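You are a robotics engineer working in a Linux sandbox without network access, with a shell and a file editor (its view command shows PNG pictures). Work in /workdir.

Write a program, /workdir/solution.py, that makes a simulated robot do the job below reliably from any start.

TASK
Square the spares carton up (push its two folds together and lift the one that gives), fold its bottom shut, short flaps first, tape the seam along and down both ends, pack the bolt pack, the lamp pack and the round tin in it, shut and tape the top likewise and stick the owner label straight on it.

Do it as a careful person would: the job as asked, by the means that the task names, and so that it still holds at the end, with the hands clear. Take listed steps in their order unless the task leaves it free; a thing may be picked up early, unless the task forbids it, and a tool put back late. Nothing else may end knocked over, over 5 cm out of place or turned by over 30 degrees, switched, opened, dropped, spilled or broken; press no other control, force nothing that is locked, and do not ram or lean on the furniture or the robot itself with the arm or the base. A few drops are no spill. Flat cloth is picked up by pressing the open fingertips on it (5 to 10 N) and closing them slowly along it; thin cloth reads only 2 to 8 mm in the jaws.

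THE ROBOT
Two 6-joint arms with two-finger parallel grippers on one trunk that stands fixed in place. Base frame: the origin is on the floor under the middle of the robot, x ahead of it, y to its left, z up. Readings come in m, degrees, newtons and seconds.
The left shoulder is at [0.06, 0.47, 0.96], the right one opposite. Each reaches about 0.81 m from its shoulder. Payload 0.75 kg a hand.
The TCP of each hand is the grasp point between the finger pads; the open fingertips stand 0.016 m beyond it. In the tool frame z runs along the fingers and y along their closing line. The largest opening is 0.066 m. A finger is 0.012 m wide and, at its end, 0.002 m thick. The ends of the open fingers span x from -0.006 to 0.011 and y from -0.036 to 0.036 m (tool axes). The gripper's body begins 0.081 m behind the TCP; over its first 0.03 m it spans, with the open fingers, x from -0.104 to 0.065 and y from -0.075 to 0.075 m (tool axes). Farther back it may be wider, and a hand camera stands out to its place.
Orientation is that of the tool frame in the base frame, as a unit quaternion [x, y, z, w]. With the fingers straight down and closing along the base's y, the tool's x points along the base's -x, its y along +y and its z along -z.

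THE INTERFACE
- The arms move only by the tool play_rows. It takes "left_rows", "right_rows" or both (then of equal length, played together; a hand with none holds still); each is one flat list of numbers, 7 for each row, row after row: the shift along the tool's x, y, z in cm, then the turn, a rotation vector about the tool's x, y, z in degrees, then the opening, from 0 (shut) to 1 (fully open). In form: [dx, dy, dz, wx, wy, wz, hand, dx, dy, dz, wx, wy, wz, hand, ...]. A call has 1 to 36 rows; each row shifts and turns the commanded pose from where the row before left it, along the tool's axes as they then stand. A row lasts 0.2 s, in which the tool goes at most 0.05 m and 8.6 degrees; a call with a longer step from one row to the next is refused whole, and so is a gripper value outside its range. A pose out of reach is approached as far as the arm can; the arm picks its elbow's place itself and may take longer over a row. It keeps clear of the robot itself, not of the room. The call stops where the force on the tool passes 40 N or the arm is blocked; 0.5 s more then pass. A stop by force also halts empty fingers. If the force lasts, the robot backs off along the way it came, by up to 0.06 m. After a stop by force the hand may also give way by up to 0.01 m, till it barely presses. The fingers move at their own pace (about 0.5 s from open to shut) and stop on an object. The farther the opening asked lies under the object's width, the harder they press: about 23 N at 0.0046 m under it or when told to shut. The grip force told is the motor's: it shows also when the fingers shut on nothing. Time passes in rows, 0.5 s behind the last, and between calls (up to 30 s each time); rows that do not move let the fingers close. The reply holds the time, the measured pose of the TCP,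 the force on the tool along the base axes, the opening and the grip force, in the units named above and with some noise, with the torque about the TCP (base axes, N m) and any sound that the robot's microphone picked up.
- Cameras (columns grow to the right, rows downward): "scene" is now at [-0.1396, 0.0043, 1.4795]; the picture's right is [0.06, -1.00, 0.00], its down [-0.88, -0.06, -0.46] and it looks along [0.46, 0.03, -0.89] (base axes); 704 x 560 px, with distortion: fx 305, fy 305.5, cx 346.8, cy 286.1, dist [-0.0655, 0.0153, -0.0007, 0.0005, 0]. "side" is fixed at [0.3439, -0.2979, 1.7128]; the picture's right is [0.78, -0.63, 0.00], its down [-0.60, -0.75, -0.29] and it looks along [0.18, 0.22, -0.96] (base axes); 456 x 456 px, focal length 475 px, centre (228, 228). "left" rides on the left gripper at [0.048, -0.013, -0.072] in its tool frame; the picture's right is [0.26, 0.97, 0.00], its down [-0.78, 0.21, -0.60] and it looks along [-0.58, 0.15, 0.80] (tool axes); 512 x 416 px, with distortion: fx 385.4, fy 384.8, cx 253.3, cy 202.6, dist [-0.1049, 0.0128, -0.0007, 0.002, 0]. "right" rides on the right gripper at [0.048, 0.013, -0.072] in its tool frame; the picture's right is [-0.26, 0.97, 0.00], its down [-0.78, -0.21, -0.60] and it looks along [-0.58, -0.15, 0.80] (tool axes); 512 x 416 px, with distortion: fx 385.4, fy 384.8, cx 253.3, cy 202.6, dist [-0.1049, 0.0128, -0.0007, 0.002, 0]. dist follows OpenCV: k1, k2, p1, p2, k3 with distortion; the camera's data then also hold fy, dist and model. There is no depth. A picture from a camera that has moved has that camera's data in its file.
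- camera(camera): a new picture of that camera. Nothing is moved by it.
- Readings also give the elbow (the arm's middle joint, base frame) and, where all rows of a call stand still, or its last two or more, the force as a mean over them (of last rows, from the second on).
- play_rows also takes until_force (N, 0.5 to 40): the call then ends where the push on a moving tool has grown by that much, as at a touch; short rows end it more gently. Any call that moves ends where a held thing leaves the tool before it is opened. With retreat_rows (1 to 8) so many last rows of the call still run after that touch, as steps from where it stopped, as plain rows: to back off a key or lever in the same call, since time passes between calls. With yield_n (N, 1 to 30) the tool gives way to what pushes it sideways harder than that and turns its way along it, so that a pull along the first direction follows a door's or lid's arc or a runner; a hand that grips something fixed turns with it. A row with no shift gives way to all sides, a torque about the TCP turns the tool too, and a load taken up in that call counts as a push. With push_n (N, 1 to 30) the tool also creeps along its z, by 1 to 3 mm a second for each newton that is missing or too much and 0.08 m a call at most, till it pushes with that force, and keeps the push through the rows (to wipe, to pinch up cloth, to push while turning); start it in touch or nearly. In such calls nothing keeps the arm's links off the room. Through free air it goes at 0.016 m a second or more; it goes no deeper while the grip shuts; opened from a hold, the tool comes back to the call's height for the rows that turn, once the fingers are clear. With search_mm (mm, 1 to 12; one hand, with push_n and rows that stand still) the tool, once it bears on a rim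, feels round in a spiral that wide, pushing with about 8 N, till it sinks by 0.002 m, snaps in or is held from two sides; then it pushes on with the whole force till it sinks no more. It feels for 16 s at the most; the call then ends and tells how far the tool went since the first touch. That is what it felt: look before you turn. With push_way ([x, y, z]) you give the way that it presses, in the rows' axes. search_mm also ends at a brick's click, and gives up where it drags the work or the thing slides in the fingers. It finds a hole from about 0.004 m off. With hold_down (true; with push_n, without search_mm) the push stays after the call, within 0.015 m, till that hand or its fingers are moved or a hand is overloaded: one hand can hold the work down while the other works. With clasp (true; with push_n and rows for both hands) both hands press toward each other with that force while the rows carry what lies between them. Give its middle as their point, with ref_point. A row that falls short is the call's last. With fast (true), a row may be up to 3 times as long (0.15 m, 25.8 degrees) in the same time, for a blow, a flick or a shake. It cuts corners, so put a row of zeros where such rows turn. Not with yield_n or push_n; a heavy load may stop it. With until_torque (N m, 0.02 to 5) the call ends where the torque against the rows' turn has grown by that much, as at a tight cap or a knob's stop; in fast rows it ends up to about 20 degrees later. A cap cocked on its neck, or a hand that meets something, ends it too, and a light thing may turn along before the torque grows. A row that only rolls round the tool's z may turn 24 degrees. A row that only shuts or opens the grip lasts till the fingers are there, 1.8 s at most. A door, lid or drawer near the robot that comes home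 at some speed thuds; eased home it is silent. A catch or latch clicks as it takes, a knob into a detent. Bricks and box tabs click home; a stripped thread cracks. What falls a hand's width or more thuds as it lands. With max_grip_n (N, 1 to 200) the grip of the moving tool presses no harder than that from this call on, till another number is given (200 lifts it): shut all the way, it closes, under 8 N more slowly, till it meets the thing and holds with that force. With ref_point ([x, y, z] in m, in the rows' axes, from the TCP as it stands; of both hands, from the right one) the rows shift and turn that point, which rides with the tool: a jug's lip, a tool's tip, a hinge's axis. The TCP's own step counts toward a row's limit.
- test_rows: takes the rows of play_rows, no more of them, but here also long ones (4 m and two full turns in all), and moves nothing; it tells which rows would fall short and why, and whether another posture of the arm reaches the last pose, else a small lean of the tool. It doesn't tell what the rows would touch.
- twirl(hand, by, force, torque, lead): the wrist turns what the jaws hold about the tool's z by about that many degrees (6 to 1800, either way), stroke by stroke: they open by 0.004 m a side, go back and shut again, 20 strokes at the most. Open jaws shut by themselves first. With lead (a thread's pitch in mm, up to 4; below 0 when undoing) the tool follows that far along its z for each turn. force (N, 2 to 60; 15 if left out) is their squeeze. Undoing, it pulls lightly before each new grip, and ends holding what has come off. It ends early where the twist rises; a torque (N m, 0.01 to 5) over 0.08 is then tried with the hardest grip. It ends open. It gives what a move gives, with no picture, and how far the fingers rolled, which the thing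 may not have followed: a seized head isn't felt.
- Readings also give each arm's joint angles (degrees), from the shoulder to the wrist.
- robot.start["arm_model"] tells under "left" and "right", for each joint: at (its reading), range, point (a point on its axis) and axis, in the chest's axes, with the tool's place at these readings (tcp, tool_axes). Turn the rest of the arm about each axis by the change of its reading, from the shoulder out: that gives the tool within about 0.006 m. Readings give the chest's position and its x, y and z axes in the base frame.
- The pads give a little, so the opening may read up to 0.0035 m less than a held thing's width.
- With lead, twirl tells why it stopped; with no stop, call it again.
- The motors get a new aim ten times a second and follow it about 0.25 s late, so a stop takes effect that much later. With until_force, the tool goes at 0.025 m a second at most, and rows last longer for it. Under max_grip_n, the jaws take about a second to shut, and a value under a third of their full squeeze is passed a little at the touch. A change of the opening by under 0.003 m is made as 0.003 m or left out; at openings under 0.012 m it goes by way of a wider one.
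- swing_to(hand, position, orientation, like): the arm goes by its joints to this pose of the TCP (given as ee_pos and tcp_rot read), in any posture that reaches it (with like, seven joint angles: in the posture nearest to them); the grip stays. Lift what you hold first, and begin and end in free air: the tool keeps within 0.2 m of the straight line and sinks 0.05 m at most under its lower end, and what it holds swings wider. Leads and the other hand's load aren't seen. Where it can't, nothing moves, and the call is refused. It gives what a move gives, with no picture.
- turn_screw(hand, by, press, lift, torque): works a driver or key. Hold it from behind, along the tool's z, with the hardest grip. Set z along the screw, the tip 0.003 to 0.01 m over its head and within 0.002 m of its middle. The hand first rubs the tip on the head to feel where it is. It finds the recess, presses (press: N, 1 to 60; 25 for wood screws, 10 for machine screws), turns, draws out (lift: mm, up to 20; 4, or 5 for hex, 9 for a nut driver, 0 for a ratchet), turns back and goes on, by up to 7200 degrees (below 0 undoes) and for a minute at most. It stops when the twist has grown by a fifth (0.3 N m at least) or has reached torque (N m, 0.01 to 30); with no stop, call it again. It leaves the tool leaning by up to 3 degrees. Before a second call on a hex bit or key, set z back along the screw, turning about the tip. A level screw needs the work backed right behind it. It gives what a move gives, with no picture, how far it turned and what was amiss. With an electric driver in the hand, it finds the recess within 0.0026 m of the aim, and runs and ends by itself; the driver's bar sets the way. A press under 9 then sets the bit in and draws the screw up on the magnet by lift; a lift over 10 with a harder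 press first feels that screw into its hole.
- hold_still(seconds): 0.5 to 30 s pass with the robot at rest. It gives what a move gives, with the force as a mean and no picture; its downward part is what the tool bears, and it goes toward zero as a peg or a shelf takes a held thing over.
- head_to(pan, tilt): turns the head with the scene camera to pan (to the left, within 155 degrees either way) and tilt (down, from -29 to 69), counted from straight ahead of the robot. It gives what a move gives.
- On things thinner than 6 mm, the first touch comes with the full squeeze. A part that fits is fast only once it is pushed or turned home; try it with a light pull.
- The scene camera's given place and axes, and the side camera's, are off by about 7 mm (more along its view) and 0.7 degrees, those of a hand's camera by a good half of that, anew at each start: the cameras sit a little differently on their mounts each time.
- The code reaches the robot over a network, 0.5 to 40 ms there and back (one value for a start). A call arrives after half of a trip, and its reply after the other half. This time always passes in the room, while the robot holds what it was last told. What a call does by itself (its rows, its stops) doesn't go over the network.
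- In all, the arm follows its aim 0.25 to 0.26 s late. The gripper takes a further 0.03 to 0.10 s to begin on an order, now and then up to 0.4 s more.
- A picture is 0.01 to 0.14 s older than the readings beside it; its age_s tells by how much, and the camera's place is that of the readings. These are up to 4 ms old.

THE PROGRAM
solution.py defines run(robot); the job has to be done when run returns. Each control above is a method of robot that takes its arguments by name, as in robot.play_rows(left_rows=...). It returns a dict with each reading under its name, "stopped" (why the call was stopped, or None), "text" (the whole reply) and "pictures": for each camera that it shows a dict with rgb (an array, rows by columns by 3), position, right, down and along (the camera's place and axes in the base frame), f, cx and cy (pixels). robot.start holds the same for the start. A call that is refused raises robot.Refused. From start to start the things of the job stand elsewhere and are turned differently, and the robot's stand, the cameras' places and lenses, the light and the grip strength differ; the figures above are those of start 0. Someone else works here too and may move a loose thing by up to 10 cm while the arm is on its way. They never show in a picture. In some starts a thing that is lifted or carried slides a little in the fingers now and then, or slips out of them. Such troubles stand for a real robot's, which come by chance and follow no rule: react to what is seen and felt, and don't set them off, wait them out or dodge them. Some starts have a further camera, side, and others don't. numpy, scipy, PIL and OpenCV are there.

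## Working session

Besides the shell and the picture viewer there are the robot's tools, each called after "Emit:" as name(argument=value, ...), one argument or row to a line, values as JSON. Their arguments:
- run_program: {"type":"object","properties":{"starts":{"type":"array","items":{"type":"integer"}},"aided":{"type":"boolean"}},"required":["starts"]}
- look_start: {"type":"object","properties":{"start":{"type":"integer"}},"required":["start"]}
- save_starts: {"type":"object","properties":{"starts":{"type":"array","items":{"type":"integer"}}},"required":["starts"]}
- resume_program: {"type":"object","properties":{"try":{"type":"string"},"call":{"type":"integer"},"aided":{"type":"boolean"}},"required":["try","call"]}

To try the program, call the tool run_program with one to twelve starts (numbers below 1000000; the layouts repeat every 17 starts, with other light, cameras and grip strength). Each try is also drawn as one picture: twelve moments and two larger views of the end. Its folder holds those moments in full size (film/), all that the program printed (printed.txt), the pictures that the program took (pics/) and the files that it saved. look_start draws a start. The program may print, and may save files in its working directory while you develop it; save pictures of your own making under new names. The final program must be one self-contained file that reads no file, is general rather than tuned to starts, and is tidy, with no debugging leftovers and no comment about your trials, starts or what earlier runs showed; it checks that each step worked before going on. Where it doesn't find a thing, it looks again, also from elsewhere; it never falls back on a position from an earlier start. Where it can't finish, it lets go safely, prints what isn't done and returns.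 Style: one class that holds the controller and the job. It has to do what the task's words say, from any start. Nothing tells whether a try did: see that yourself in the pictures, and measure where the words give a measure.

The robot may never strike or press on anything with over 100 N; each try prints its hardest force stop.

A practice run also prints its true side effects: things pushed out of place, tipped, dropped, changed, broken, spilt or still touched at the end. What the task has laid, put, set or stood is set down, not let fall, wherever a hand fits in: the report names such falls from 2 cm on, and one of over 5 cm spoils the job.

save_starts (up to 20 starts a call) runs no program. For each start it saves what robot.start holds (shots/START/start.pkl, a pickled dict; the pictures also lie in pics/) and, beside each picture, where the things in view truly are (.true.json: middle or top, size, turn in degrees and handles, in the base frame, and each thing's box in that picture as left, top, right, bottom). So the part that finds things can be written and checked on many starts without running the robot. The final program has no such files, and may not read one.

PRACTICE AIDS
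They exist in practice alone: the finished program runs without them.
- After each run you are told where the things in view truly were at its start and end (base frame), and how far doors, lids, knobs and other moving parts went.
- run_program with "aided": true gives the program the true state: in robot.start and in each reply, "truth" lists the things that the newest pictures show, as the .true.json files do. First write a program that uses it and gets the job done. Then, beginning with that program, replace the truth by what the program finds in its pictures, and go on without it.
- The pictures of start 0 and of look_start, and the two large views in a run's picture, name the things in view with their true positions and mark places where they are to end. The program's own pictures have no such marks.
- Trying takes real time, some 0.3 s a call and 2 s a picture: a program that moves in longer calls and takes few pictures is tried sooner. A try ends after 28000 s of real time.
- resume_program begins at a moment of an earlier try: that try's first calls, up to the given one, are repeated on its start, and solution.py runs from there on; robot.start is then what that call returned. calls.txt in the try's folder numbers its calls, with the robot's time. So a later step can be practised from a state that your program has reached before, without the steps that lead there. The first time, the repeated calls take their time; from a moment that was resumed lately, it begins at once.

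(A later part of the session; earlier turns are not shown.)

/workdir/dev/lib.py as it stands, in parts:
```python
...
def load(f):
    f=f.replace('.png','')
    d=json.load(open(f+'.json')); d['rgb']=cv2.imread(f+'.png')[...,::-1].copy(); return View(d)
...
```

Emit:
run_program(
  starts=[250,251,252,253,254,255,256,257,258,259],
)

```text
start 250: the program ran to its end; ended at 803 s after 431 calls; force stops 0; side effects: none; picture: runs/114_start250/film.png
truly, at the start (base frame, m): spares carton middle [0.46, 0.045, 0.722], turned -93.0 degrees; bolt pack middle [0.575, 0.396, 0.737], turned 21.0 degrees; spares carton inside top [0.415, 0.048, 0.808], turned -93.0 degrees; lamp pack middle [0.393, -0.315, 0.74], turned -121.0 degrees; round tin middle [0.452, 0.327, 0.735], turned 133.0 degrees; owner label middle [0.544, 0.26, 0.795], turned -90.0 degrees; spares carton back bottom flap middle [0.356, -0.119, 0.732], turned to 0.0 degrees (shut 90.0, open 0.0); spares carton back wall middle [0.45, -0.124, 0.732], turned to 178.0 degrees (shut 90.0, open 0.0); spares carton front bottom flap middle [0.366, 0.051, 0.722], turned to 0.0 degrees (shut 90.0, open 0.0); spares carton left bottom flap middle [0.372, 0.086, 0.729], turned to 0.0 degrees (shut 90.0, open 0.0); spares carton left wall middle [0.462, 0.08, 0.729], turned to 2.0 degrees (shut 90.0, open 0.0); spares carton back top flap middle [0.543, -0.13, 0.732], turned to 0.0 degrees (shut 90.0, open 0.0); spares carton front top flap middle [0.553, 0.04, 0.722], turned to 0.0 degrees (shut 90.0, open 0.0); spares carton left top flap middle [0.552, 0.075, 0.729], turned to 0.0 degrees (shut 90.0, open 0.0); label feeder middle [0.57, 0.26, 0.757], turned -90.0 degrees
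truly, at the end (base frame, m): spares carton middle [0.382, -0.128, 0.772], turned 155.0 degrees; bolt pack middle [0.409, -0.009, 0.743], turned 77.0 degrees; spares carton inside top [0.418, -0.049, 0.728], turned 155.0 degrees; lamp pack middle [0.467, -0.038, 0.747], turned -114.0 degrees; round tin middle [0.502, -0.081, 0.743], turned 112.0 degrees; owner label middle [0.398, -0.081, 0.825], turned -114.0 degrees
truly, parts that move: spares carton back bottom flap turns from 90 (shut) to 0 (open) degrees: 0 at the start, -13.2 to 90.3 on the way, 90 at the end; spares carton back wall turns from 90 (shut) to 0 (open) degrees: 178 at the start, 82.1 to 178 on the way, 92.3 at the end; spares carton front bottom flap turns from 90 (shut) to 0 (open) degrees: 0 at the start, -1.5 to 90.4 on the way, 90 at the end; spares carton left bottom flap turns from 90 (shut) to 0 (open) degrees: 0 at the start, -0.5 to 172 on the way, 89.7 at the end; spares carton left wall turns from 90 (shut) to 0 (open) degrees: 2 at the start, 2 to 97.9 on the way, 87.7 at the end; spares carton back top flap turns from 90 (shut) to 0 (open) degrees: 0 at the start, -4.2 to 90.4 on the way, 90.2 at the end; spares carton front top flap turns from 90 (shut) to 0 (open) degrees: 0 at the start, -0.9 to 90.3 on the way, 90.3 at the end; spares carton left top flap turns from 90 (shut) to 0 (open) degrees: 0 at the start, -1.9 to 123.9 on the way, 90 at the end

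start 251: the program ran to its end; ended at 854 s after 464 calls; force stops 0; side effects: none; picture: runs/114_start251/film.png
truly, at the start (base frame, m): spares carton middle [0.391, 0.079, 0.722], turned -91.0 degrees; bolt pack middle [0.299, 0.267, 0.737], turned 42.0 degrees; spares carton inside top [0.346, 0.08, 0.808], turned -91.0 degrees; lamp pack middle [0.274, -0.324, 0.74], turned -77.0 degrees; round tin middle [0.387, 0.463, 0.735], turned 119.0 degrees; owner label middle [0.508, 0.264, 0.795], turned -86.0 degrees; spares carton back wall middle [0.387, -0.091, 0.732], turned to 178.0 degrees (shut 90.0, open 0.0); spares carton back bottom flap middle [0.293, -0.088, 0.732], turned to 0.0 degrees (shut 90.0, open 0.0); spares carton back top flap middle [0.481, -0.093, 0.732], turned to 0.0 degrees (shut 90.0, open 0.0); spares carton front bottom flap middle [0.297, 0.081, 0.722], turned to 0.0 degrees (shut 90.0, open 0.0); spares carton left wall middle [0.392, 0.114, 0.729], turned to 2.0 degrees (shut 90.0, open 0.0); spares carton left bottom flap middle [0.302, 0.116, 0.729], turned to 0.0 degrees (shut 90.0, open 0.0); spares carton front top flap middle [0.485, 0.077, 0.722], turned to 0.0 degrees (shut 90.0, open 0.0); spares carton left top flap middle [0.482, 0.112, 0.729], turned to 0.0 degrees (shut 90.0, open 0.0); label feeder middle [0.534, 0.266, 0.757], turned -86.0 degrees; red tape gun middle [0.471, -0.353, 0.749], turned -7.0 degrees
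truly, at the end (base frame, m): spares carton middle [0.383, -0.121, 0.772], turned 157.0 degrees; bolt pack middle [0.416, 0.001, 0.743], turned 66.0 degrees; spares carton inside top [0.418, -0.042, 0.728], turned 157.0 degrees; lamp pack middle [0.466, -0.033, 0.747], turned 73.0 degrees; round tin middle [0.506, -0.072, 0.743], turned 123.0 degrees; owner label middle [0.405, -0.077, 0.825], turned -113.0 degrees; red tape gun middle [0.443, -0.348, 0.749], turned -6.0 degrees; label feeder middle [0.534, 0.266, 0.757], turned -86.0 degrees
truly, parts that move: spares carton back wall turns from 90 (shut) to 0 (open) degrees: 178 at the start, 82.1 to 178 on the way, 89.5 at the end; spares carton back bottom flap turns from 90 (shut) to 0 (open) degrees: 0 at the start, -18.3 to 90.4 on the way, 90 at the end; spares carton back top flap turns from 90 (shut) to 0 (open) degrees: 0 at the start, -1 to 90.4 on the way, 90.2 at the end; spares carton front bottom flap turns from 90 (shut) to 0 (open) degrees: 0 at the start, -1.2 to 90.3 on the way, 90 at the end; spares carton left wall turns from 90 (shut) to 0 (open) degrees: 2 at the start, 2 to 97.9 on the way, 90.5 at the end; spares carton left bottom flap turns from 90 (shut) to 0 (open) degrees: 0 at the start, -0.5 to 172 on the way, 89.7 at the end; spares carton front top flap turns from 90 (shut) to 0 (open) degrees: 0 at the start, -0.6 to 90.5 on the way, 90.3 at the end; spares carton left top flap turns from 90 (shut) to 0 (open) degrees: 0 at the start, -2.1 to 126.1 on the way, 90 at the end

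start 252: the program ran to its end; ended at 918 s after 475 calls; force stops 0; side effects: none; picture: runs/114_start252/film.png
truly, at the start (base frame, m): spares carton middle [0.495, 0.05, 0.722], turned -90.0 degrees; bolt pack middle [0.395, 0.26, 0.737], turned -86.0 degrees; spares carton inside top [0.45, 0.05, 0.808], turned -90.0 degrees; lamp pack middle [0.383, -0.32, 0.74], turned -93.0 degrees; round tin middle [0.476, 0.429, 0.735], turned -39.0 degrees; owner label middle [0.535, 0.265, 0.795], turned -90.0 degrees; spares carton back bottom flap middle [0.401, -0.12, 0.732], turned to 0.0 degrees (shut 90.0, open 0.0); label feeder middle [0.561, 0.265, 0.757], turned -90.0 degrees; spares carton front bottom flap middle [0.401, 0.05, 0.722], turned to 0.0 degrees (shut 90.0, open 0.0); spares carton left bottom flap middle [0.405, 0.085, 0.729], turned to 0.0 degrees (shut 90.0, open 0.0); spares carton back wall middle [0.495, -0.12, 0.732], turned to 178.0 degrees (shut 90.0, open 0.0); spares carton left wall middle [0.495, 0.085, 0.729], turned to 2.0 degrees (shut 90.0, open 0.0); spares carton left top flap middle [0.585, 0.085, 0.729], turned to 0.0 degrees (shut 90.0, open 0.0); spares carton back top flap middle [0.589, -0.12, 0.732], turned to 0.0 degrees (shut 90.0, open 0.0); spares carton front top flap middle [0.589, 0.05, 0.722], turned to 0.0 degrees (shut 90.0, open 0.0)
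truly, at the end (base frame, m): spares carton middle [0.384, -0.127, 0.772], turned 155.0 degrees; bolt pack middle [0.416, -0.003, 0.743], turned 66.0 degrees; spares carton inside top [0.421, -0.048, 0.728], turned 155.0 degrees; lamp pack middle [0.468, -0.039, 0.747], turned -115.0 degrees; round tin middle [0.504, -0.081, 0.743], turned -28.0 degrees; owner label middle [0.407, -0.081, 0.825], turned -114.0 degrees; red tape gun middle [0.523, -0.432, 0.749], turned -9.0 degrees
truly, parts that move: spares carton back bottom flap turns from 90 (shut) to 0 (open) degrees: 0 at the start, -16.8 to 90.3 on the way, 90 at the end; spares carton front bottom flap turns from 90 (shut) to 0 (open) degrees: 0 at the start, -0.6 to 90.4 on the way, 90 at the end; spares carton left bottom flap turns from 90 (shut) to 0 (open) degrees: 0 at the start, -0.7 to 170.9 on the way, 89.7 at the end; spares carton back wall turns from 90 (shut) to 0 (open) degrees: 178 at the start, 83.6 to 178 on the way, 92.3 at the end; spares carton left wall turns from 90 (shut) to 0 (open) degrees: 2 at the start, 2 to 96.4 on the way, 87.7 at the end; spares carton left top flap turns from 90 (shut) to 0 (open) degrees: 0 at the start, -2 to 126.1 on the way, 90 at the end; spares carton back top flap turns from 90 (shut) to 0 (open) degrees: 0 at the start, -3.1 to 90.4 on the way, 90.2 at the end; spares carton front top flap turns from 90 (shut) to 0 (open) degrees: 0 at the start, -3.2 to 90.3 on the way, 90.3 at the end

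start 253: the program ran to its end; ended at 797 s after 397 calls; force stops 0; side effects: none; picture: runs/114_start253/film.png
truly, at the start (base frame, m): spares carton middle [0.495, 0.05, 0.722], turned -90.0 degrees; bolt pack middle [0.391, 0.249, 0.737], turned 104.0 degrees; spares carton inside top [0.45, 0.05, 0.808], turned -90.0 degrees; lamp pack middle [0.383, -0.32, 0.74], turned -93.0 degrees; round tin middle [0.432, 0.443, 0.735], turned -144.0 degrees; owner label middle [0.535, 0.265, 0.795], turned -90.0 degrees; label feeder middle [0.561, 0.265, 0.757], turned -90.0 degrees; spares carton back bottom flap middle [0.401, -0.12, 0.732], turned to 0.0 degrees (shut 90.0, open 0.0); spares carton front bottom flap middle [0.401, 0.05, 0.722], turned to 0.0 degrees (shut 90.0, open 0.0); spares carton left bottom flap middle [0.405, 0.085, 0.729], turned to 0.0 degrees (shut 90.0, open 0.0); spares carton back wall middle [0.495, -0.12, 0.732], turned to 178.0 degrees (shut 90.0, open 0.0); spares carton left wall middle [0.495, 0.085, 0.729], turned to 2.0 degrees (shut 90.0, open 0.0); spares carton back top flap middle [0.589, -0.12, 0.732], turned to 0.0 degrees (shut 90.0, open 0.0); spares carton left top flap middle [0.585, 0.085, 0.729], turned to 0.0 degrees (shut 90.0, open 0.0); spares carton front top flap middle [0.589, 0.05, 0.722], turned to 0.0 degrees (shut 90.0, open 0.0)
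truly, at the end (base frame, m): spares carton middle [0.399, -0.126, 0.772], turned 156.0 degrees; bolt pack middle [0.432, -0.004, 0.743], turned -112.0 degrees; spares carton inside top [0.434, -0.047, 0.728], turned 156.0 degrees; lamp pack middle [0.483, -0.039, 0.747], turned -120.0 degrees; round tin middle [0.518, -0.077, 0.743], turned -136.0 degrees; owner label middle [0.417, -0.083, 0.825], turned -114.0 degrees; red tape gun middle [0.556, -0.385, 0.749], turned -3.0 degrees
truly, parts that move: spares carton back bottom flap turns from 90 (shut) to 0 (open) degrees: 0 at the start, -9.9 to 90.3 on the way, 90 at the end; spares carton front bottom flap turns from 90 (shut) to 0 (open) degrees: 0 at the start, -1.4 to 90.4 on the way, 90 at the end; spares carton left bottom flap turns from 90 (shut) to 0 (open) degrees: 0 at the start, -0.2 to 169.8 on the way, 89.7 at the end; spares carton back wall turns from 90 (shut) to 0 (open) degrees: 178 at the start, 82.8 to 178 on the way, 92.2 at the end; spares carton left wall turns from 90 (shut) to 0 (open) degrees: 2 at the start, 2 to 97.2 on the way, 87.8 at the end; spares carton back top flap turns from 90 (shut) to 0 (open) degrees: 0 at the start, -2.9 to 90.4 on the way, 90.2 at the end; spares carton left top flap turns from 90 (shut) to 0 (open) degrees: 0 at the start, -1.9 to 126 on the way, 90 at the end; spares carton front top flap turns from 90 (shut) to 0 (open) degrees: 0 at the start, -1.3 to 90.3 on the way, 90.3 at the end

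start 254: the program ran to its end; ended at 762 s after 388 calls; force stops 0; side effects: none; picture: runs/114_start254/film.png
truly, at the start (base frame, m): spares carton middle [0.495, 0.05, 0.722], turned -90.0 degrees; bolt pack middle [0.401, 0.305, 0.737], turned -141.0 degrees; spares carton inside top [0.45, 0.05, 0.808], turned -90.0 degrees; lamp pack middle [0.383, -0.32, 0.74], turned -93.0 degrees; round tin middle [0.461, 0.409, 0.735], turned -146.0 degrees; owner label middle [0.535, 0.265, 0.795], turned -90.0 degrees; label feeder middle [0.561, 0.265, 0.757], turned -90.0 degrees; spares carton back bottom flap middle [0.401, -0.12, 0.732], turned to 0.0 degrees (shut 90.0, open 0.0); spares carton front bottom flap middle [0.401, 0.05, 0.722], turned to 0.0 degrees (shut 90.0, open 0.0); spares carton left bottom flap middle [0.405, 0.085, 0.729], turned to 0.0 degrees (shut 90.0, open 0.0); spares carton back wall middle [0.495, -0.12, 0.732], turned to 178.0 degrees (shut 90.0, open 0.0); spares carton left wall middle [0.495, 0.085, 0.729], turned to 2.0 degrees (shut 90.0, open 0.0); spares carton left top flap middle [0.585, 0.085, 0.729], turned to 0.0 degrees (shut 90.0, open 0.0); spares carton back top flap middle [0.589, -0.12, 0.732], turned to 0.0 degrees (shut 90.0, open 0.0)
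truly, at the end (base frame, m): spares carton middle [0.385, -0.128, 0.772], turned 156.0 degrees; bolt pack middle [0.417, -0.005, 0.743], turned -113.0 degrees; spares carton inside top [0.421, -0.049, 0.728], turned 156.0 degrees; lamp pack middle [0.469, -0.041, 0.747], turned -117.0 degrees; round tin middle [0.502, -0.088, 0.743], turned -132.0 degrees; owner label middle [0.403, -0.082, 0.825], turned -114.0 degrees; red tape gun middle [0.564, -0.387, 0.749], turned -5.0 degrees
truly, parts that move: spares carton back bottom flap turns from 90 (shut) to 0 (open) degrees: 0 at the start, -18 to 90.3 on the way, 90 at the end; spares carton front bottom flap turns from 90 (shut) to 0 (open) degrees: 0 at the start, -0.6 to 90.4 on the way, 90 at the end; spares carton left bottom flap turns from 90 (shut) to 0 (open) degrees: 0 at the start, -0.6 to 170.2 on the way, 89.7 at the end; spares carton back wall turns from 90 (shut) to 0 (open) degrees: 178 at the start, 83.4 to 178 on the way, 92.2 at the end; spares carton left wall turns from 90 (shut) to 0 (open) degrees: 2 at the start, 2 to 96.6 on the way, 87.8 at the end; spares carton left top flap turns from 90 (shut) to 0 (open) degrees: 0 at the start, -2 to 125.4 on the way, 90 at the end; spares carton back top flap turns from 90 (shut) to 0 (open) degrees: 0 at the start, -1.1 to 90.4 on the way, 90.2 at the end; spares carton front top flap turns from 90 (shut) to 0 (open) degrees: 0 at the start, 0 to 90.3 on the way, 90.3 at the end

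start 255: the program ran to its end; ended at 834 s after 419 calls; force stops 0; side effects: none; picture: runs/114_start255/film.png
truly, at the start (base frame, m): spares carton middle [0.477, 0.029, 0.722], turned -89.0 degrees; bolt pack middle [0.457, 0.393, 0.737], turned 155.0 degrees; spares carton inside top [0.432, 0.028, 0.808], turned -89.0 degrees; lamp pack middle [0.377, -0.319, 0.74], turned -97.0 degrees; round tin middle [0.397, 0.298, 0.735], turned -112.0 degrees; owner label middle [0.508, 0.259, 0.795], turned -90.0 degrees; spares carton back bottom flap middle [0.386, -0.143, 0.732], turned to 0.0 degrees (shut 90.0, open 0.0); spares carton front bottom flap middle [0.383, 0.027, 0.722], turned to 0.0 degrees (shut 90.0, open 0.0); spares carton left bottom flap middle [0.386, 0.063, 0.729], turned to 0.0 degrees (shut 90.0, open 0.0); label feeder middle [0.534, 0.259, 0.757], turned -90.0 degrees; spares carton back wall middle [0.48, -0.141, 0.732], turned to 178.0 degrees (shut 90.0, open 0.0); spares carton left wall middle [0.476, 0.064, 0.729], turned to 2.0 degrees (shut 90.0, open 0.0); spares carton back top flap middle [0.573, -0.14, 0.732], turned to 0.0 degrees (shut 90.0, open 0.0); spares carton front top flap middle [0.571, 0.03, 0.722], turned to 0.0 degrees (shut 90.0, open 0.0); spares carton left top flap middle [0.566, 0.065, 0.729], turned to 0.0 degrees (shut 90.0, open 0.0)
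truly, at the end (base frame, m): spares carton middle [0.387, -0.127, 0.772], turned 155.0 degrees; bolt pack middle [0.416, -0.006, 0.743], turned -109.0 degrees; spares carton inside top [0.423, -0.048, 0.728], turned 155.0 degrees; lamp pack middle [0.469, -0.038, 0.747], turned -113.0 degrees; round tin middle [0.505, -0.082, 0.743], turned -131.0 degrees; owner label middle [0.401, -0.086, 0.825], turned -115.0 degrees; label feeder middle [0.534, 0.259, 0.757], turned -90.0 degrees
truly, parts that move: spares carton back bottom flap turns from 90 (shut) to 0 (open) degrees: 0 at the start, -15.1 to 90.3 on the way, 90 at the end; spares carton front bottom flap turns from 90 (shut) to 0 (open) degrees: 0 at the start, -0.8 to 90.4 on the way, 90 at the end; spares carton left bottom flap turns from 90 (shut) to 0 (open) degrees: 0 at the start, -1 to 171.3 on the way, 89.7 at the end; spares carton back wall turns from 90 (shut) to 0 (open) degrees: 178 at the start, 82.2 to 178 on the way, 92.1 at the end; spares carton left wall turns from 90 (shut) to 0 (open) degrees: 2 at the start, 2 to 97.9 on the way, 87.9 at the end; spares carton back top flap turns from 90 (shut) to 0 (open) degrees: 0 at the start, -2 to 90.4 on the way, 90.2 at the end; spares carton front top flap turns from 90 (shut) to 0 (open) degrees: 0 at the start, -2.5 to 90.4 on the way, 90.3 at the end; spares carton left top flap turns from 90 (shut) to 0 (open) degrees: 0 at the start, -1.9 to 126.1 on the way, 90 at the end

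start 256: the program ran to its end; ended at 831 s after 429 calls; force stops 0; side effects: none; picture: runs/114_start256/film.png
truly, at the start (base frame, m): bolt pack middle [0.424, 0.384, 0.737], turned -80.0 degrees; spares carton inside top [0.4, 0.05, 0.808], turned -90.0 degrees; lamp pack middle [0.333, -0.32, 0.74], turned -93.0 degrees; round tin middle [0.318, 0.305, 0.735], turned -167.0 degrees; owner label middle [0.485, 0.265, 0.795], turned -90.0 degrees; label feeder middle [0.511, 0.265, 0.757], turned -90.0 degrees; spares carton back bottom flap middle [0.351, -0.12, 0.732], turned to 0.0 degrees (shut 90.0, open 0.0); spares carton front bottom flap middle [0.351, 0.05, 0.722], turned to 0.0 degrees (shut 90.0, open 0.0); spares carton left bottom flap middle [0.355, 0.085, 0.729], turned to 0.0 degrees (shut 90.0, open 0.0); spares carton back wall middle [0.445, -0.12, 0.732], turned to 178.0 degrees (shut 90.0, open 0.0); spares carton left wall middle [0.445, 0.085, 0.729], turned to 2.0 degrees (shut 90.0, open 0.0); spares carton back top flap middle [0.539, -0.12, 0.732], turned to 0.0 degrees (shut 90.0, open 0.0); spares carton front top flap middle [0.539, 0.05, 0.722], turned to 0.0 degrees (shut 90.0, open 0.0); spares carton left top flap middle [0.535, 0.085, 0.729], turned to 0.0 degrees (shut 90.0, open 0.0)
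truly, at the end (base frame, m): spares carton middle [0.389, -0.125, 0.772], turned 157.0 degrees; bolt pack middle [0.421, -0.005, 0.743], turned 68.0 degrees; spares carton inside top [0.423, -0.045, 0.728], turned 157.0 degrees; lamp pack middle [0.47, -0.035, 0.747], turned -115.0 degrees; round tin middle [0.506, -0.077, 0.743], turned -126.0 degrees; owner label middle [0.409, -0.085, 0.825], turned -113.0 degrees; red tape gun middle [0.5, -0.382, 0.749], turned -3.0 degrees; label feeder middle [0.511, 0.265, 0.757], turned -90.0 degrees
truly, parts that move: spares carton back bottom flap turns from 90 (shut) to 0 (open) degrees: 0 at the start, -14 to 90.3 on the way, 90 at the end; spares carton front bottom flap turns from 90 (shut) to 0 (open) degrees: 0 at the start, -0.2 to 90.4 on the way, 90 at the end; spares carton left bottom flap turns from 90 (shut) to 0 (open) degrees: 0 at the start, -0.5 to 172 on the way, 89.7 at the end; spares carton back wall turns from 90 (shut) to 0 (open) degrees: 178 at the start, 82.4 to 178 on the way, 92.2 at the end; spares carton left wall turns from 90 (shut) to 0 (open) degrees: 2 at the start, 2 to 97.6 on the way, 87.8 at the end; spares carton back top flap turns from 90 (shut) to 0 (open) degrees: 0 at the start, -1.9 to 90.4 on the way, 90.2 at the end; spares carton front top flap turns from 90 (shut) to 0 (open) degrees: 0 at the start, -1.6 to 90.3 on the way, 90.3 at the end; spares carton left top flap turns from 90 (shut) to 0 (open) degrees: 0 at the start, -2 to 126 on the way, 90 at the end

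start 257: the program ran to its end; ended at 780 s after 403 calls; force stops 0; side effects: none; picture: runs/114_start257/film.png
truly, at the start (base frame, m): spares carton middle [0.495, 0.05, 0.722], turned -90.0 degrees; bolt pack middle [0.512, 0.404, 0.737], turned 94.0 degrees; spares carton inside top [0.45, 0.05, 0.808], turned -90.0 degrees; lamp pack middle [0.359, -0.394, 0.74], turned -92.0 degrees; round tin middle [0.366, 0.248, 0.735], turned -16.0 degrees; owner label middle [0.535, 0.265, 0.795], turned -90.0 degrees; spares carton back bottom flap middle [0.401, -0.12, 0.732], turned to 0.0 degrees (shut 90.0, open 0.0); label feeder middle [0.561, 0.265, 0.757], turned -90.0 degrees; spares carton front bottom flap middle [0.401, 0.05, 0.722], turned to 0.0 degrees (shut 90.0, open 0.0); spares carton right bottom flap middle [0.405, -0.155, 0.725], turned to -0.0 degrees (shut 90.0, open 0.0); spares carton left bottom flap middle [0.405, 0.085, 0.729], turned to 0.0 degrees (shut 90.0, open 0.0); spares carton back wall middle [0.495, -0.12, 0.732], turned to 178.0 degrees (shut 90.0, open 0.0); spares carton left wall middle [0.495, 0.085, 0.729], turned to 2.0 degrees (shut 90.0, open 0.0); spares carton right wall middle [0.495, -0.155, 0.725], turned to 2.0 degrees (shut 90.0, open 0.0); spares carton left top flap middle [0.585, 0.085, 0.729], turned to 0.0 degrees (shut 90.0, open 0.0); spares carton back top flap middle [0.589, -0.12, 0.732], turned to 0.0 degrees (shut 90.0, open 0.0)
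truly, at the end (base frame, m): spares carton middle [0.379, -0.132, 0.772], turned 155.0 degrees; bolt pack middle [0.412, -0.007, 0.743], turned -115.0 degrees; spares carton inside top [0.416, -0.053, 0.728], turned 155.0 degrees; lamp pack middle [0.463, -0.044, 0.747], turned 67.0 degrees; round tin middle [0.499, -0.087, 0.743], turned -68.0 degrees; owner label middle [0.396, -0.089, 0.825], turned -114.0 degrees; red tape gun middle [0.561, -0.387, 0.749], turned -5.0 degrees
truly, parts that move: spares carton back bottom flap turns from 90 (shut) to 0 (open) degrees: 0 at the start, -15.9 to 90.3 on the way, 90 at the end; spares carton front bottom flap turns from 90 (shut) to 0 (open) degrees: 0 at the start, -0.4 to 90.5 on the way, 90 at the end; spares carton right bottom flap turns from 90 (shut) to 0 (open) degrees: -0 at the start, -0.3 to 124.1 on the way, 89.7 at the end; spares carton left bottom flap turns from 90 (shut) to 0 (open) degrees: 0 at the start, -1 to 172 on the way, 89.7 at the end; spares carton back wall turns from 90 (shut) to 0 (open) degrees: 178 at the start, 84.5 to 178 on the way, 91.7 at the end; spares carton left wall turns from 90 (shut) to 0 (open) degrees: 2 at the start, 2 to 95.5 on the way, 88.3 at the end; spares carton right wall turns from 90 (shut) to 0 (open) degrees: 2 at the start, 2 to 95.5 on the way, 88.3 at the end; spares carton left top flap turns from 90 (shut) to 0 (open) degrees: 0 at the start, -2 to 125.5 on the way, 90 at the end

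start 258: the program ran to its end; ended at 780 s after 431 calls; force stops 0; side effects: none; picture: runs/114_start258/film.png
truly, at the start (base frame, m): spares carton middle [0.495, 0.05, 0.722], turned -90.0 degrees; bolt pack middle [0.435, 0.268, 0.737], turned -21.0 degrees; spares carton inside top [0.45, 0.05, 0.808], turned -90.0 degrees; lamp pack middle [0.35, -0.357, 0.74], turned -79.0 degrees; round tin middle [0.387, 0.455, 0.735], turned 65.0 degrees; owner label middle [0.535, 0.265, 0.795], turned -90.0 degrees; spares carton back bottom flap middle [0.401, -0.12, 0.732], turned to 0.0 degrees (shut 90.0, open 0.0); spares carton right bottom flap middle [0.405, -0.155, 0.725], turned to -0.0 degrees (shut 90.0, open 0.0); spares carton front bottom flap middle [0.401, 0.05, 0.722], turned to 0.0 degrees (shut 90.0, open 0.0); spares carton left bottom flap middle [0.405, 0.085, 0.729], turned to 0.0 degrees (shut 90.0, open 0.0); spares carton back wall middle [0.495, -0.12, 0.732], turned to 178.0 degrees (shut 90.0, open 0.0); spares carton right wall middle [0.495, -0.155, 0.725], turned to 2.0 degrees (shut 90.0, open 0.0); label feeder middle [0.561, 0.265, 0.757], turned -90.0 degrees; spares carton left wall middle [0.495, 0.085, 0.729], turned to 2.0 degrees (shut 90.0, open 0.0); spares carton back top flap middle [0.589, -0.12, 0.732], turned to 0.0 degrees (shut 90.0, open 0.0); spares carton right top flap middle [0.585, -0.155, 0.725], turned to -0.0 degrees (shut 90.0, open 0.0)
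truly, at the end (base frame, m): spares carton middle [0.381, -0.13, 0.772], turned 155.0 degrees; bolt pack middle [0.415, -0.008, 0.743], turned 63.0 degrees; spares carton inside top [0.418, -0.052, 0.728], turned 155.0 degrees; lamp pack middle [0.464, -0.046, 0.747], turned 66.0 degrees; round tin middle [0.5, -0.086, 0.743], turned 73.0 degrees; owner label middle [0.397, -0.088, 0.825], turned -115.0 degrees; red tape gun middle [0.555, -0.378, 0.749], turned -3.0 degrees
truly, parts that move: spares carton back bottom flap turns from 90 (shut) to 0 (open) degrees: 0 at the start, -15.2 to 90.3 on the way, 90 at the end; spares carton right bottom flap turns from 90 (shut) to 0 (open) degrees: -0 at the start, -0.8 to 127.7 on the way, 89.7 at the end; spares carton front bottom flap turns from 90 (shut) to 0 (open) degrees: 0 at the start, -0.5 to 90.4 on the way, 90 at the end; spares carton left bottom flap turns from 90 (shut) to 0 (open) degrees: 0 at the start, -0.8 to 172 on the way, 89.7 at the end; spares carton back wall turns from 90 (shut) to 0 (open) degrees: 178 at the start, 85.7 to 178 on the way, 92.3 at the end; spares carton right wall turns from 90 (shut) to 0 (open) degrees: 2 at the start, 2 to 94.3 on the way, 87.7 at the end; spares carton left wall turns from 90 (shut) to 0 (open) degrees: 2 at the start, 2 to 94.3 on the way, 87.7 at the end; spares carton back top flap turns from 90 (shut) to 0 (open) degrees: 0 at the start, -0.9 to 90.4 on the way, 90.2 at the end

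start 259: the program ran to its end; ended at 723 s after 383 calls; force stops 0; side effects: none; picture: runs/114_start259/film.png
truly, at the start (base frame, m): spares carton middle [0.472, 0.027, 0.722], turned -96.0 degrees; bolt pack middle [0.464, 0.27, 0.737], turned -111.0 degrees; spares carton inside top [0.428, 0.032, 0.808], turned -96.0 degrees; lamp pack middle [0.375, -0.337, 0.74], turned -84.0 degrees; round tin middle [0.466, 0.425, 0.735], turned -114.0 degrees; owner label middle [0.61, 0.249, 0.795], turned -96.0 degrees; spares carton back bottom flap middle [0.361, -0.132, 0.732], turned to 0.0 degrees (shut 90.0, open 0.0); spares carton back wall middle [0.454, -0.142, 0.732], turned to 178.0 degrees (shut 90.0, open 0.0); spares carton front bottom flap middle [0.379, 0.037, 0.722], turned to 0.0 degrees (shut 90.0, open 0.0); spares carton left bottom flap middle [0.387, 0.072, 0.729], turned to 0.0 degrees (shut 90.0, open 0.0); spares carton left wall middle [0.476, 0.062, 0.729], turned to 2.0 degrees (shut 90.0, open 0.0); spares carton back top flap middle [0.547, -0.152, 0.732], turned to 0.0 degrees (shut 90.0, open 0.0); spares carton front top flap middle [0.566, 0.017, 0.722], turned to 0.0 degrees (shut 90.0, open 0.0); spares carton left top flap middle [0.565, 0.052, 0.729], turned to 0.0 degrees (shut 90.0, open 0.0); label feeder middle [0.635, 0.247, 0.757], turned -96.0 degrees
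truly, at the end (base frame, m): spares carton middle [0.383, -0.13, 0.772], turned 155.0 degrees; bolt pack middle [0.415, -0.012, 0.743], turned -115.0 degrees; spares carton inside top [0.42, -0.052, 0.728], turned 155.0 degrees; lamp pack middle [0.464, -0.047, 0.747], turned 64.0 degrees; round tin middle [0.502, -0.085, 0.743], turned -104.0 degrees; owner label middle [0.4, -0.085, 0.825], turned -116.0 degrees; red tape gun middle [0.55, -0.376, 0.749], turned -3.0 degrees
truly, parts that move: spares carton back bottom flap turns from 90 (shut) to 0 (open) degrees: 0 at the start, -16.6 to 90.3 on the way, 90 at the end; spares carton back wall turns from 90 (shut) to 0 (open) degrees: 178 at the start, 81.9 to 178 on the way, 92.1 at the end; spares carton front bottom flap turns from 90 (shut) to 0 (open) degrees: 0 at the start, -1.4 to 90.4 on the way, 90 at the end; spares carton left bottom flap turns from 90 (shut) to 0 (open) degrees: 0 at the start, -1.4 to 170 on the way, 89.7 at the end; spares carton left wall turns from 90 (shut) to 0 (open) degrees: 2 at the start, 2 to 98.1 on the way, 87.9 at the end; spares carton back top flap turns from 90 (shut) to 0 (open) degrees: 0 at the start, -1.4 to 90.4 on the way, 90.2 at the end; spares carton front top flap turns from 90 (shut) to 0 (open) degrees: 0 at the start, -1.2 to 90.3 on the way, 90.3 at the end; spares carton left top flap turns from 90 (shut) to 0 (open) degrees: 0 at the start, -2 to 126.1 on the way, 90 at the end
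```

```bash
cd /workdir; for d in runs/114_start*; do echo "$d: $(grep -v '^$' $d/printed.txt | head -3)"; done; cat dev/ends.py; ls runs/114_start250/pics | grep png | tr '\n' ' ' | sed 's/.png//g; s/_scene/s/g; s/_right/r/g; s/_left/l/g'; python3 -c "
import json,glob; print(list(json.load(open(sorted(glob.glob('runs/114_start250/pics/*right.json'))[-1]))))"
```

```text
runs/114_start250: 
runs/114_start251: 
runs/114_start252: 
runs/114_start253: 
runs/114_start254: 
runs/114_start255: 
runs/114_start256: 
runs/114_start257: 
runs/114_start258: 
runs/114_start259: 
exec(open('/workdir/dev/lib2.py').read())
def flat(v,c,part):
    e=LONG/2+BOARD; top=(HIGH+BOARD)/2; ys=np.arange(-.07,.07,.001)
    if part=='top': P=[[x,y,top] for x in np.arange(-e,e,.002) for y in ys]
    else: P=[[e if part=='near' else -e,y,top-d] for d in np.arange(0,.1,.001) for y in ys]
    im=np.clip(sample(v.rgb,project(v,c.p+np.array(P)@c.R.T)).reshape(-1,len(ys),3)*1.5,0,255).astype(np.uint8).copy()
    im[::10,70]=(0,255,0); 
    if part!='top': im[::20,:8]=(0,255,0)
    return im
ims=[]
for d in sorted(glob.glob(f'/workdir/runs/{sys.argv[1]}*')):
    r=os.path.basename(d); V=views(r)
    for a,v in zip(V,V[1:]):
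        c=true_box(a.truth)
        if v.camera=='right' and a.camera=='scene' and c is not None and c.flaps[0,1]>85 and c.flaps[0,3]>85 and v.n-a.n<=4 and np.linalg.norm(v.p-(c.p+c.R@[-.21,.12,.15]))<.07:
            im=np.vstack([flat(v,c,'far')[::-1],flat(a,c,'top'),flat(a,c,'near')]).copy()
            cv2.putText(im,f'{r[9:]}#{v.n}',(2,12),0,.45,(255,255,0),1); ims.append(im)
tile(ims,min(10,len(ims)))
000l 000r 000s 000_side 003s 007l 009r 012l 015r 018l 020r 024l 026r 030l 032r 035l 038r 041l 043r 047l 049r 053l 055r 057s 058s 059s 066s 072s 084s 090s 096s 098s 110s 112s 122s 124s 128s 131s 138s 140s 170r 173r 183r 187r 191r 193s 198s 206s 227s 228s 231r 239s 251s 258s 267s 268s 273l 276l 282s 292l 295s 296s 297s 300r 303r 307s 317r 320s 321s 322s 326l 329l 333s 343l 346s 347s 349s 353s 356s 361s 363s 388r 391r 393s 398s 404s 424s 425s 428r 430s 435s 440s 460s 461s ['position', 'right', 'down', 'along', 'f', 'cx', 'cy', 'fy', 'dist', 'model', 'age_s']
```

```bash
cd /workdir && cmp solution.py cand_114.py && echo same && ls runs | grep '^114' && ls runs/114_start250 && ls runs/114_start250/pics | wc -l && head -30 runs/114_start250/calls.txt
```

```text
same
114_start250
114_start251
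114_start252
114_start253
114_start254
114_start255
114_start256
114_start257
114_start258
114_start259
calls.txt
film
film.png
pics
printed.txt
solution.py
188
1 1.1 s head_to
2 4.7 s play_rows
3 4.7 s camera
4 10.1 s play_rows
5 11.1 s hold_still
6 11.1 s camera
7 12.2 s hold_still
8 12.2 s camera
9 13.9 s play_rows
10 14.9 s hold_still
11 14.9 s camera
12 16.0 s hold_still
13 16.0 s camera
14 18.1 s play_rows
15 19.1 s hold_still
16 19.1 s camera
17 20.1 s hold_still
18 20.1 s camera
19 23.9 s play_rows
20 24.9 s hold_still
21 24.9 s camera
22 25.9 s hold_still
23 25.9 s camera
24 28.5 s play_rows
25 29.5 s hold_still
26 29.5 s camera
27 30.6 s hold_still
28 30.6 s camera
29 33.3 s play_rows
30 34.4 s hold_still
```

```bash
cd /workdir && for d in runs/114_start25*; do echo $d; ls $d/pics/*.png | sed 's#.*/##; s/.png//' | tr '\n' ' ' | sed 's/_scene/s/g; s/_right/r/g; s/_left/l/g; s/_side/d/g'; echo; grep -c hold_still $d/calls.txt; done
```

```text
runs/114_start250
000l 000r 000s 000d 003s 007l 009r 012l 015r 018l 020r 024l 026r 030l 032r 035l 038r 041l 043r 047l 049r 053l 055r 057s 058s 059s 066s 072s 084s 090s 096s 098s 110s 112s 122s 124s 128s 131s 138s 140s 170r 173r 183r 187r 191r 193s 198s 206s 227s 228s 231r 239s 251s 258s 267s 268s 273l 276l 282s 292l 295s 296s 297s 300r 303r 307s 317r 320s 321s 322s 326l 329l 333s 343l 346s 347s 349s 353s 356s 361s 363s 388r 391r 393s 398s 404s 424s 425s 428r 430s 435s 440s 460s 461s 
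36
runs/114_start251
000l 000r 000s 000d 003s 007l 009r 012l 015r 018l 020r 024l 026r 030l 032r 035l 038r 041l 043r 047l 049r 053l 055r 057s 058s 059s 062s 072s 079s 081s 083s 092s 094s 102s 104s 106s 109s 115s 117s 145r 148r 150s 155s 163s 185s 186s 189r 197s 209s 216s 223s 224s 230l 233l 243s 244s 248l 251l 255s 265l 268s 269s 270s 276r 280r 283r 288s 298r 301s 302s 303s 307l 310l 314s 324l 327s 328s 330s 332s 335s 340s 342s 366r 369r 371s 376s 384s 403s 404s 407r 417r 422r 425r 427s 432s 440s 459s 460s 463r 465s 470s 475s 493s 494s 
41
runs/114_start252
000l 000r 000s 000d 003s 007l 009r 012l 015r 018l 020r 024l 026r 030l 032r 035l 038r 041l 043r 047l 049r 053l 055r 057s 058s 059s 066s 069s 078s 084s 086s 088s 100s 102s 109s 111s 114s 117s 126s 128s 156r 159r 162s 167s 173s 193s 194s 197r 206r 209r 211s 219s 223r 227r 229s 234s 242s 263s 264s 267r 274s 283s 290s 297s 298s 303l 306l 311s 317l 320l 324s 334l 337s 338s 339s 342r 345r 349s 359r 362s 363s 364s 368l 371l 375s 385l 388s 389s 391s 394s 397s 402s 404s 425r 428r 431r 433s 438s 445s 466s 467s 470r 472s 479s 484s 503s 504s 
41
runs/114_start253
000l 000r 000s 000d 004s 008l 010r 013l 016r 019l 021r 025l 027r 031l 033r 036l 039r 042l 044r 048l 050r 054l 056r 058s 059s 060s 067s 070s 082s 088s 090s 092s 101s 103s 110s 112s 114s 117s 125s 127s 154r 157r 159s 164s 170s 190s 191s 194r 202s 215s 222s 232s 233s 236l 239l 243s 253l 256s 257s 258s 262r 265r 269s 279r 282s 283s 284s 287l 288s 292l 295l 299s 309l 312s 313s 315s 318s 321s 326s 328s 352r 355r 357s 362s 369s 388s 389s 392r 394s 400s 405s 423s 424s 
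34
runs/114_start254
000l 000r 000s 000d 003s 007l 009r 012l 015r 018l 020r 024l 026r 030l 032r 036l 038r 041l 044r 047l 049r 053l 055r 057s 058s 059s 066s 068s 078s 084s 086s 088s 097s 099s 106s 108s 110s 113s 119s 121s 145r 148r 151s 156s 163s 183s 184s 187r 195s 205s 212s 221s 222s 228l 231l 235s 245l 248s 249s 250s 255r 258r 262s 270r 273s 274s 275s 281l 284l 288s 297l 300s 301s 303s 306s 309s 314s 316s 338r 341r 343s 348s 356s 375s 376s 379r 381s 388s 393s 413s 414s 
33
runs/114_start255
000l 000r 000s 000d 003s 007l 009r 012l 015r 018l 020r 024l 026r 030l 032r 035l 038r 041l 043r 047l 049r 053l 055r 057s 058s 059s 061s 064l 068l 072l 077r 080r 087s 093s 104s 110s 114s 116s 126s 128s 136s 138s 141s 144s 149s 151s 178r 182r 184s 189s 197s 218s 219s 222r 229s 239s 246s 253s 254s 260l 263l 269s 279l 282s 283s 284s 289r 292r 296s 303r 306s 307s 308s 311l 314l 318s 328l 331s 332s 334s 336s 339s 344s 346s 370r 373r 375s 380s 388s 408s 409s 412r 414s 420s 425s 445s 446s 
38
runs/114_start256
000l 000r 000s 000d 003s 007l 009r 012l 015r 018l 020r 024l 026r 030l 032r 035l 038r 041l 043r 047l 049r 053l 055r 057s 058s 059s 066s 073s 080s 086s 097s 103s 107s 109s 121s 123s 131s 133s 136s 139s 144s 146s 174r 178r 180s 185s 193s 214s 215s 218r 226s 238s 245s 253s 254s 258l 265l 268l 273s 283l 286s 287s 288s 294r 297r 301s 311r 314s 315s 316s 320l 323l 327s 336l 339s 340s 342s 345s 348s 353s 355s 381r 384r 386s 391s 399s 419s 420s 423r 425s 432s 437s 457s 458s 
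34
runs/114_start257
000l 000r 000s 000d 003s 007l 009r 012l 015r 018l 020r 024l 026r 030l 032r 036l 038r 041l 044r 047l 049r 053l 055r 057s 058s 059s 066s 069s 081s 087s 089s 091s 102s 104s 113s 115s 118s 121s 128s 130s 157r 160r 163s 168s 176s 196s 197s 200r 208s 219s 227s 236s 237s 241l 244l 250s 260l 263s 264s 265s 269r 272r 276s 286r 289s 290s 291s 297l 300l 304s 313l 316s 317s 319s 322s 325s 331s 333s 359r 362r 364s 369s 377s 396s 397s 400r 402s 407s 412s 431s 432s 
33
runs/114_start258
000l 000r 000s 000d 003s 007l 009r 012l 015r 018l 020r 024l 026r 030l 032r 035l 038r 041l 043r 047l 049r 053l 055r 057s 058s 059s 066s 069s 081s 087s 089s 091s 100s 102s 112s 114s 117s 120s 127s 129s 159r 163r 165s 170s 178s 198s 199s 202r 210s 221s 228s 235s 236s 241l 244l 248s 256l 259s 260s 261s 266r 271r 274r 278s 288r 291s 292s 293s 299l 302l 311s 312s 314s 317l 320l 324l 325s 328l 332s 342l 345s 346s 348s 351s 354s 360s 362s 388r 391r 393s 398s 405s 424s 425s 428r 430s 434s 439s 457s 458s 
39
runs/114_start259
000l 000r 000s 000d 003s 007l 009r 012l 015r 018l 020r 024l 026r 030l 032r 035l 038r 041l 043r 047l 049r 053l 055r 057s 058s 059s 062s 075s 082s 084s 086s 099s 101s 108s 110s 112s 115s 121s 123s 148r 151r 153s 158s 166s 187s 188s 191r 199s 210s 217s 224s 225s 228l 231l 235s 245l 249s 250s 251s 255r 258r 262s 270r 273s 274s 275s 279l 282l 286s 294l 297s 298s 300s 302s 305s 310s 312s 335r 338r 340s 345s 353s 373s 374s 377r 379s 386s 391s 411s 412s 
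33
```

```bash
cd /workdir && cat > dev/mont114.py <<'EOF'
import glob, os, sys, json
import numpy as np, cv2
def seq(d):
    L=[]
    for p in sorted(glob.glob(d+'/pics/*.png')):
        b=os.path.basename(p)[:-4]; n,c=b.split('_',1); L.append((int(n),c,p))
    return L
rows=[]
for s in sys.argv[1:]:
    d=f'runs/114_start{s}'; L=seq(d)
    hits=[]
    for i in range(1,len(L)-2):
        a,b,c=L[i],L[i+1],L[i+2]
        if a[1]=='scene' and b[1]=='scene' and b[0]==a[0]+1 and c[1]=='right' and c[0]==b[0]+3 and a[0]-L[i-1][0]>=17:
            hits.append((b,c))
    print(s,[(h[0][0],h[1][0]) for h in hits],L[-1][0])
    bot=[h for h in hits if h[0][0]<300][-1]; top=hits[-1]
    tiles=[]
    for it in (bot[0],bot[1],top[0],top[1],L[-1]):
        im=cv2.imread(it[2])
        if it[1]=='scene':
            im=im[130:370,200:500]
        im=cv2.resize(im,(380,304),interpolation=cv2.INTER_CUBIC)
        cv2.putText(im,f'{s} {it[0]}{it[1][0]}',(4,16),cv2.FONT_HERSHEY_SIMPLEX,.5,(0,255,255),1)
        tiles.append(im)
    rows.append(np.hstack(tiles))
cv2.imwrite('v/a.png',np.vstack(rows))
EOF
rm -f v/a.png; timeout 60 python3 dev/mont114.py 250 251 252 253 254
```

```text
250 [(228, 231), (425, 428)] 461
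251 [(186, 189), (404, 407), (460, 463)] 494
252 [(194, 197), (264, 267), (467, 470)] 504
253 [(191, 194), (389, 392)] 424
254 [(184, 187), (376, 379)] 414
```

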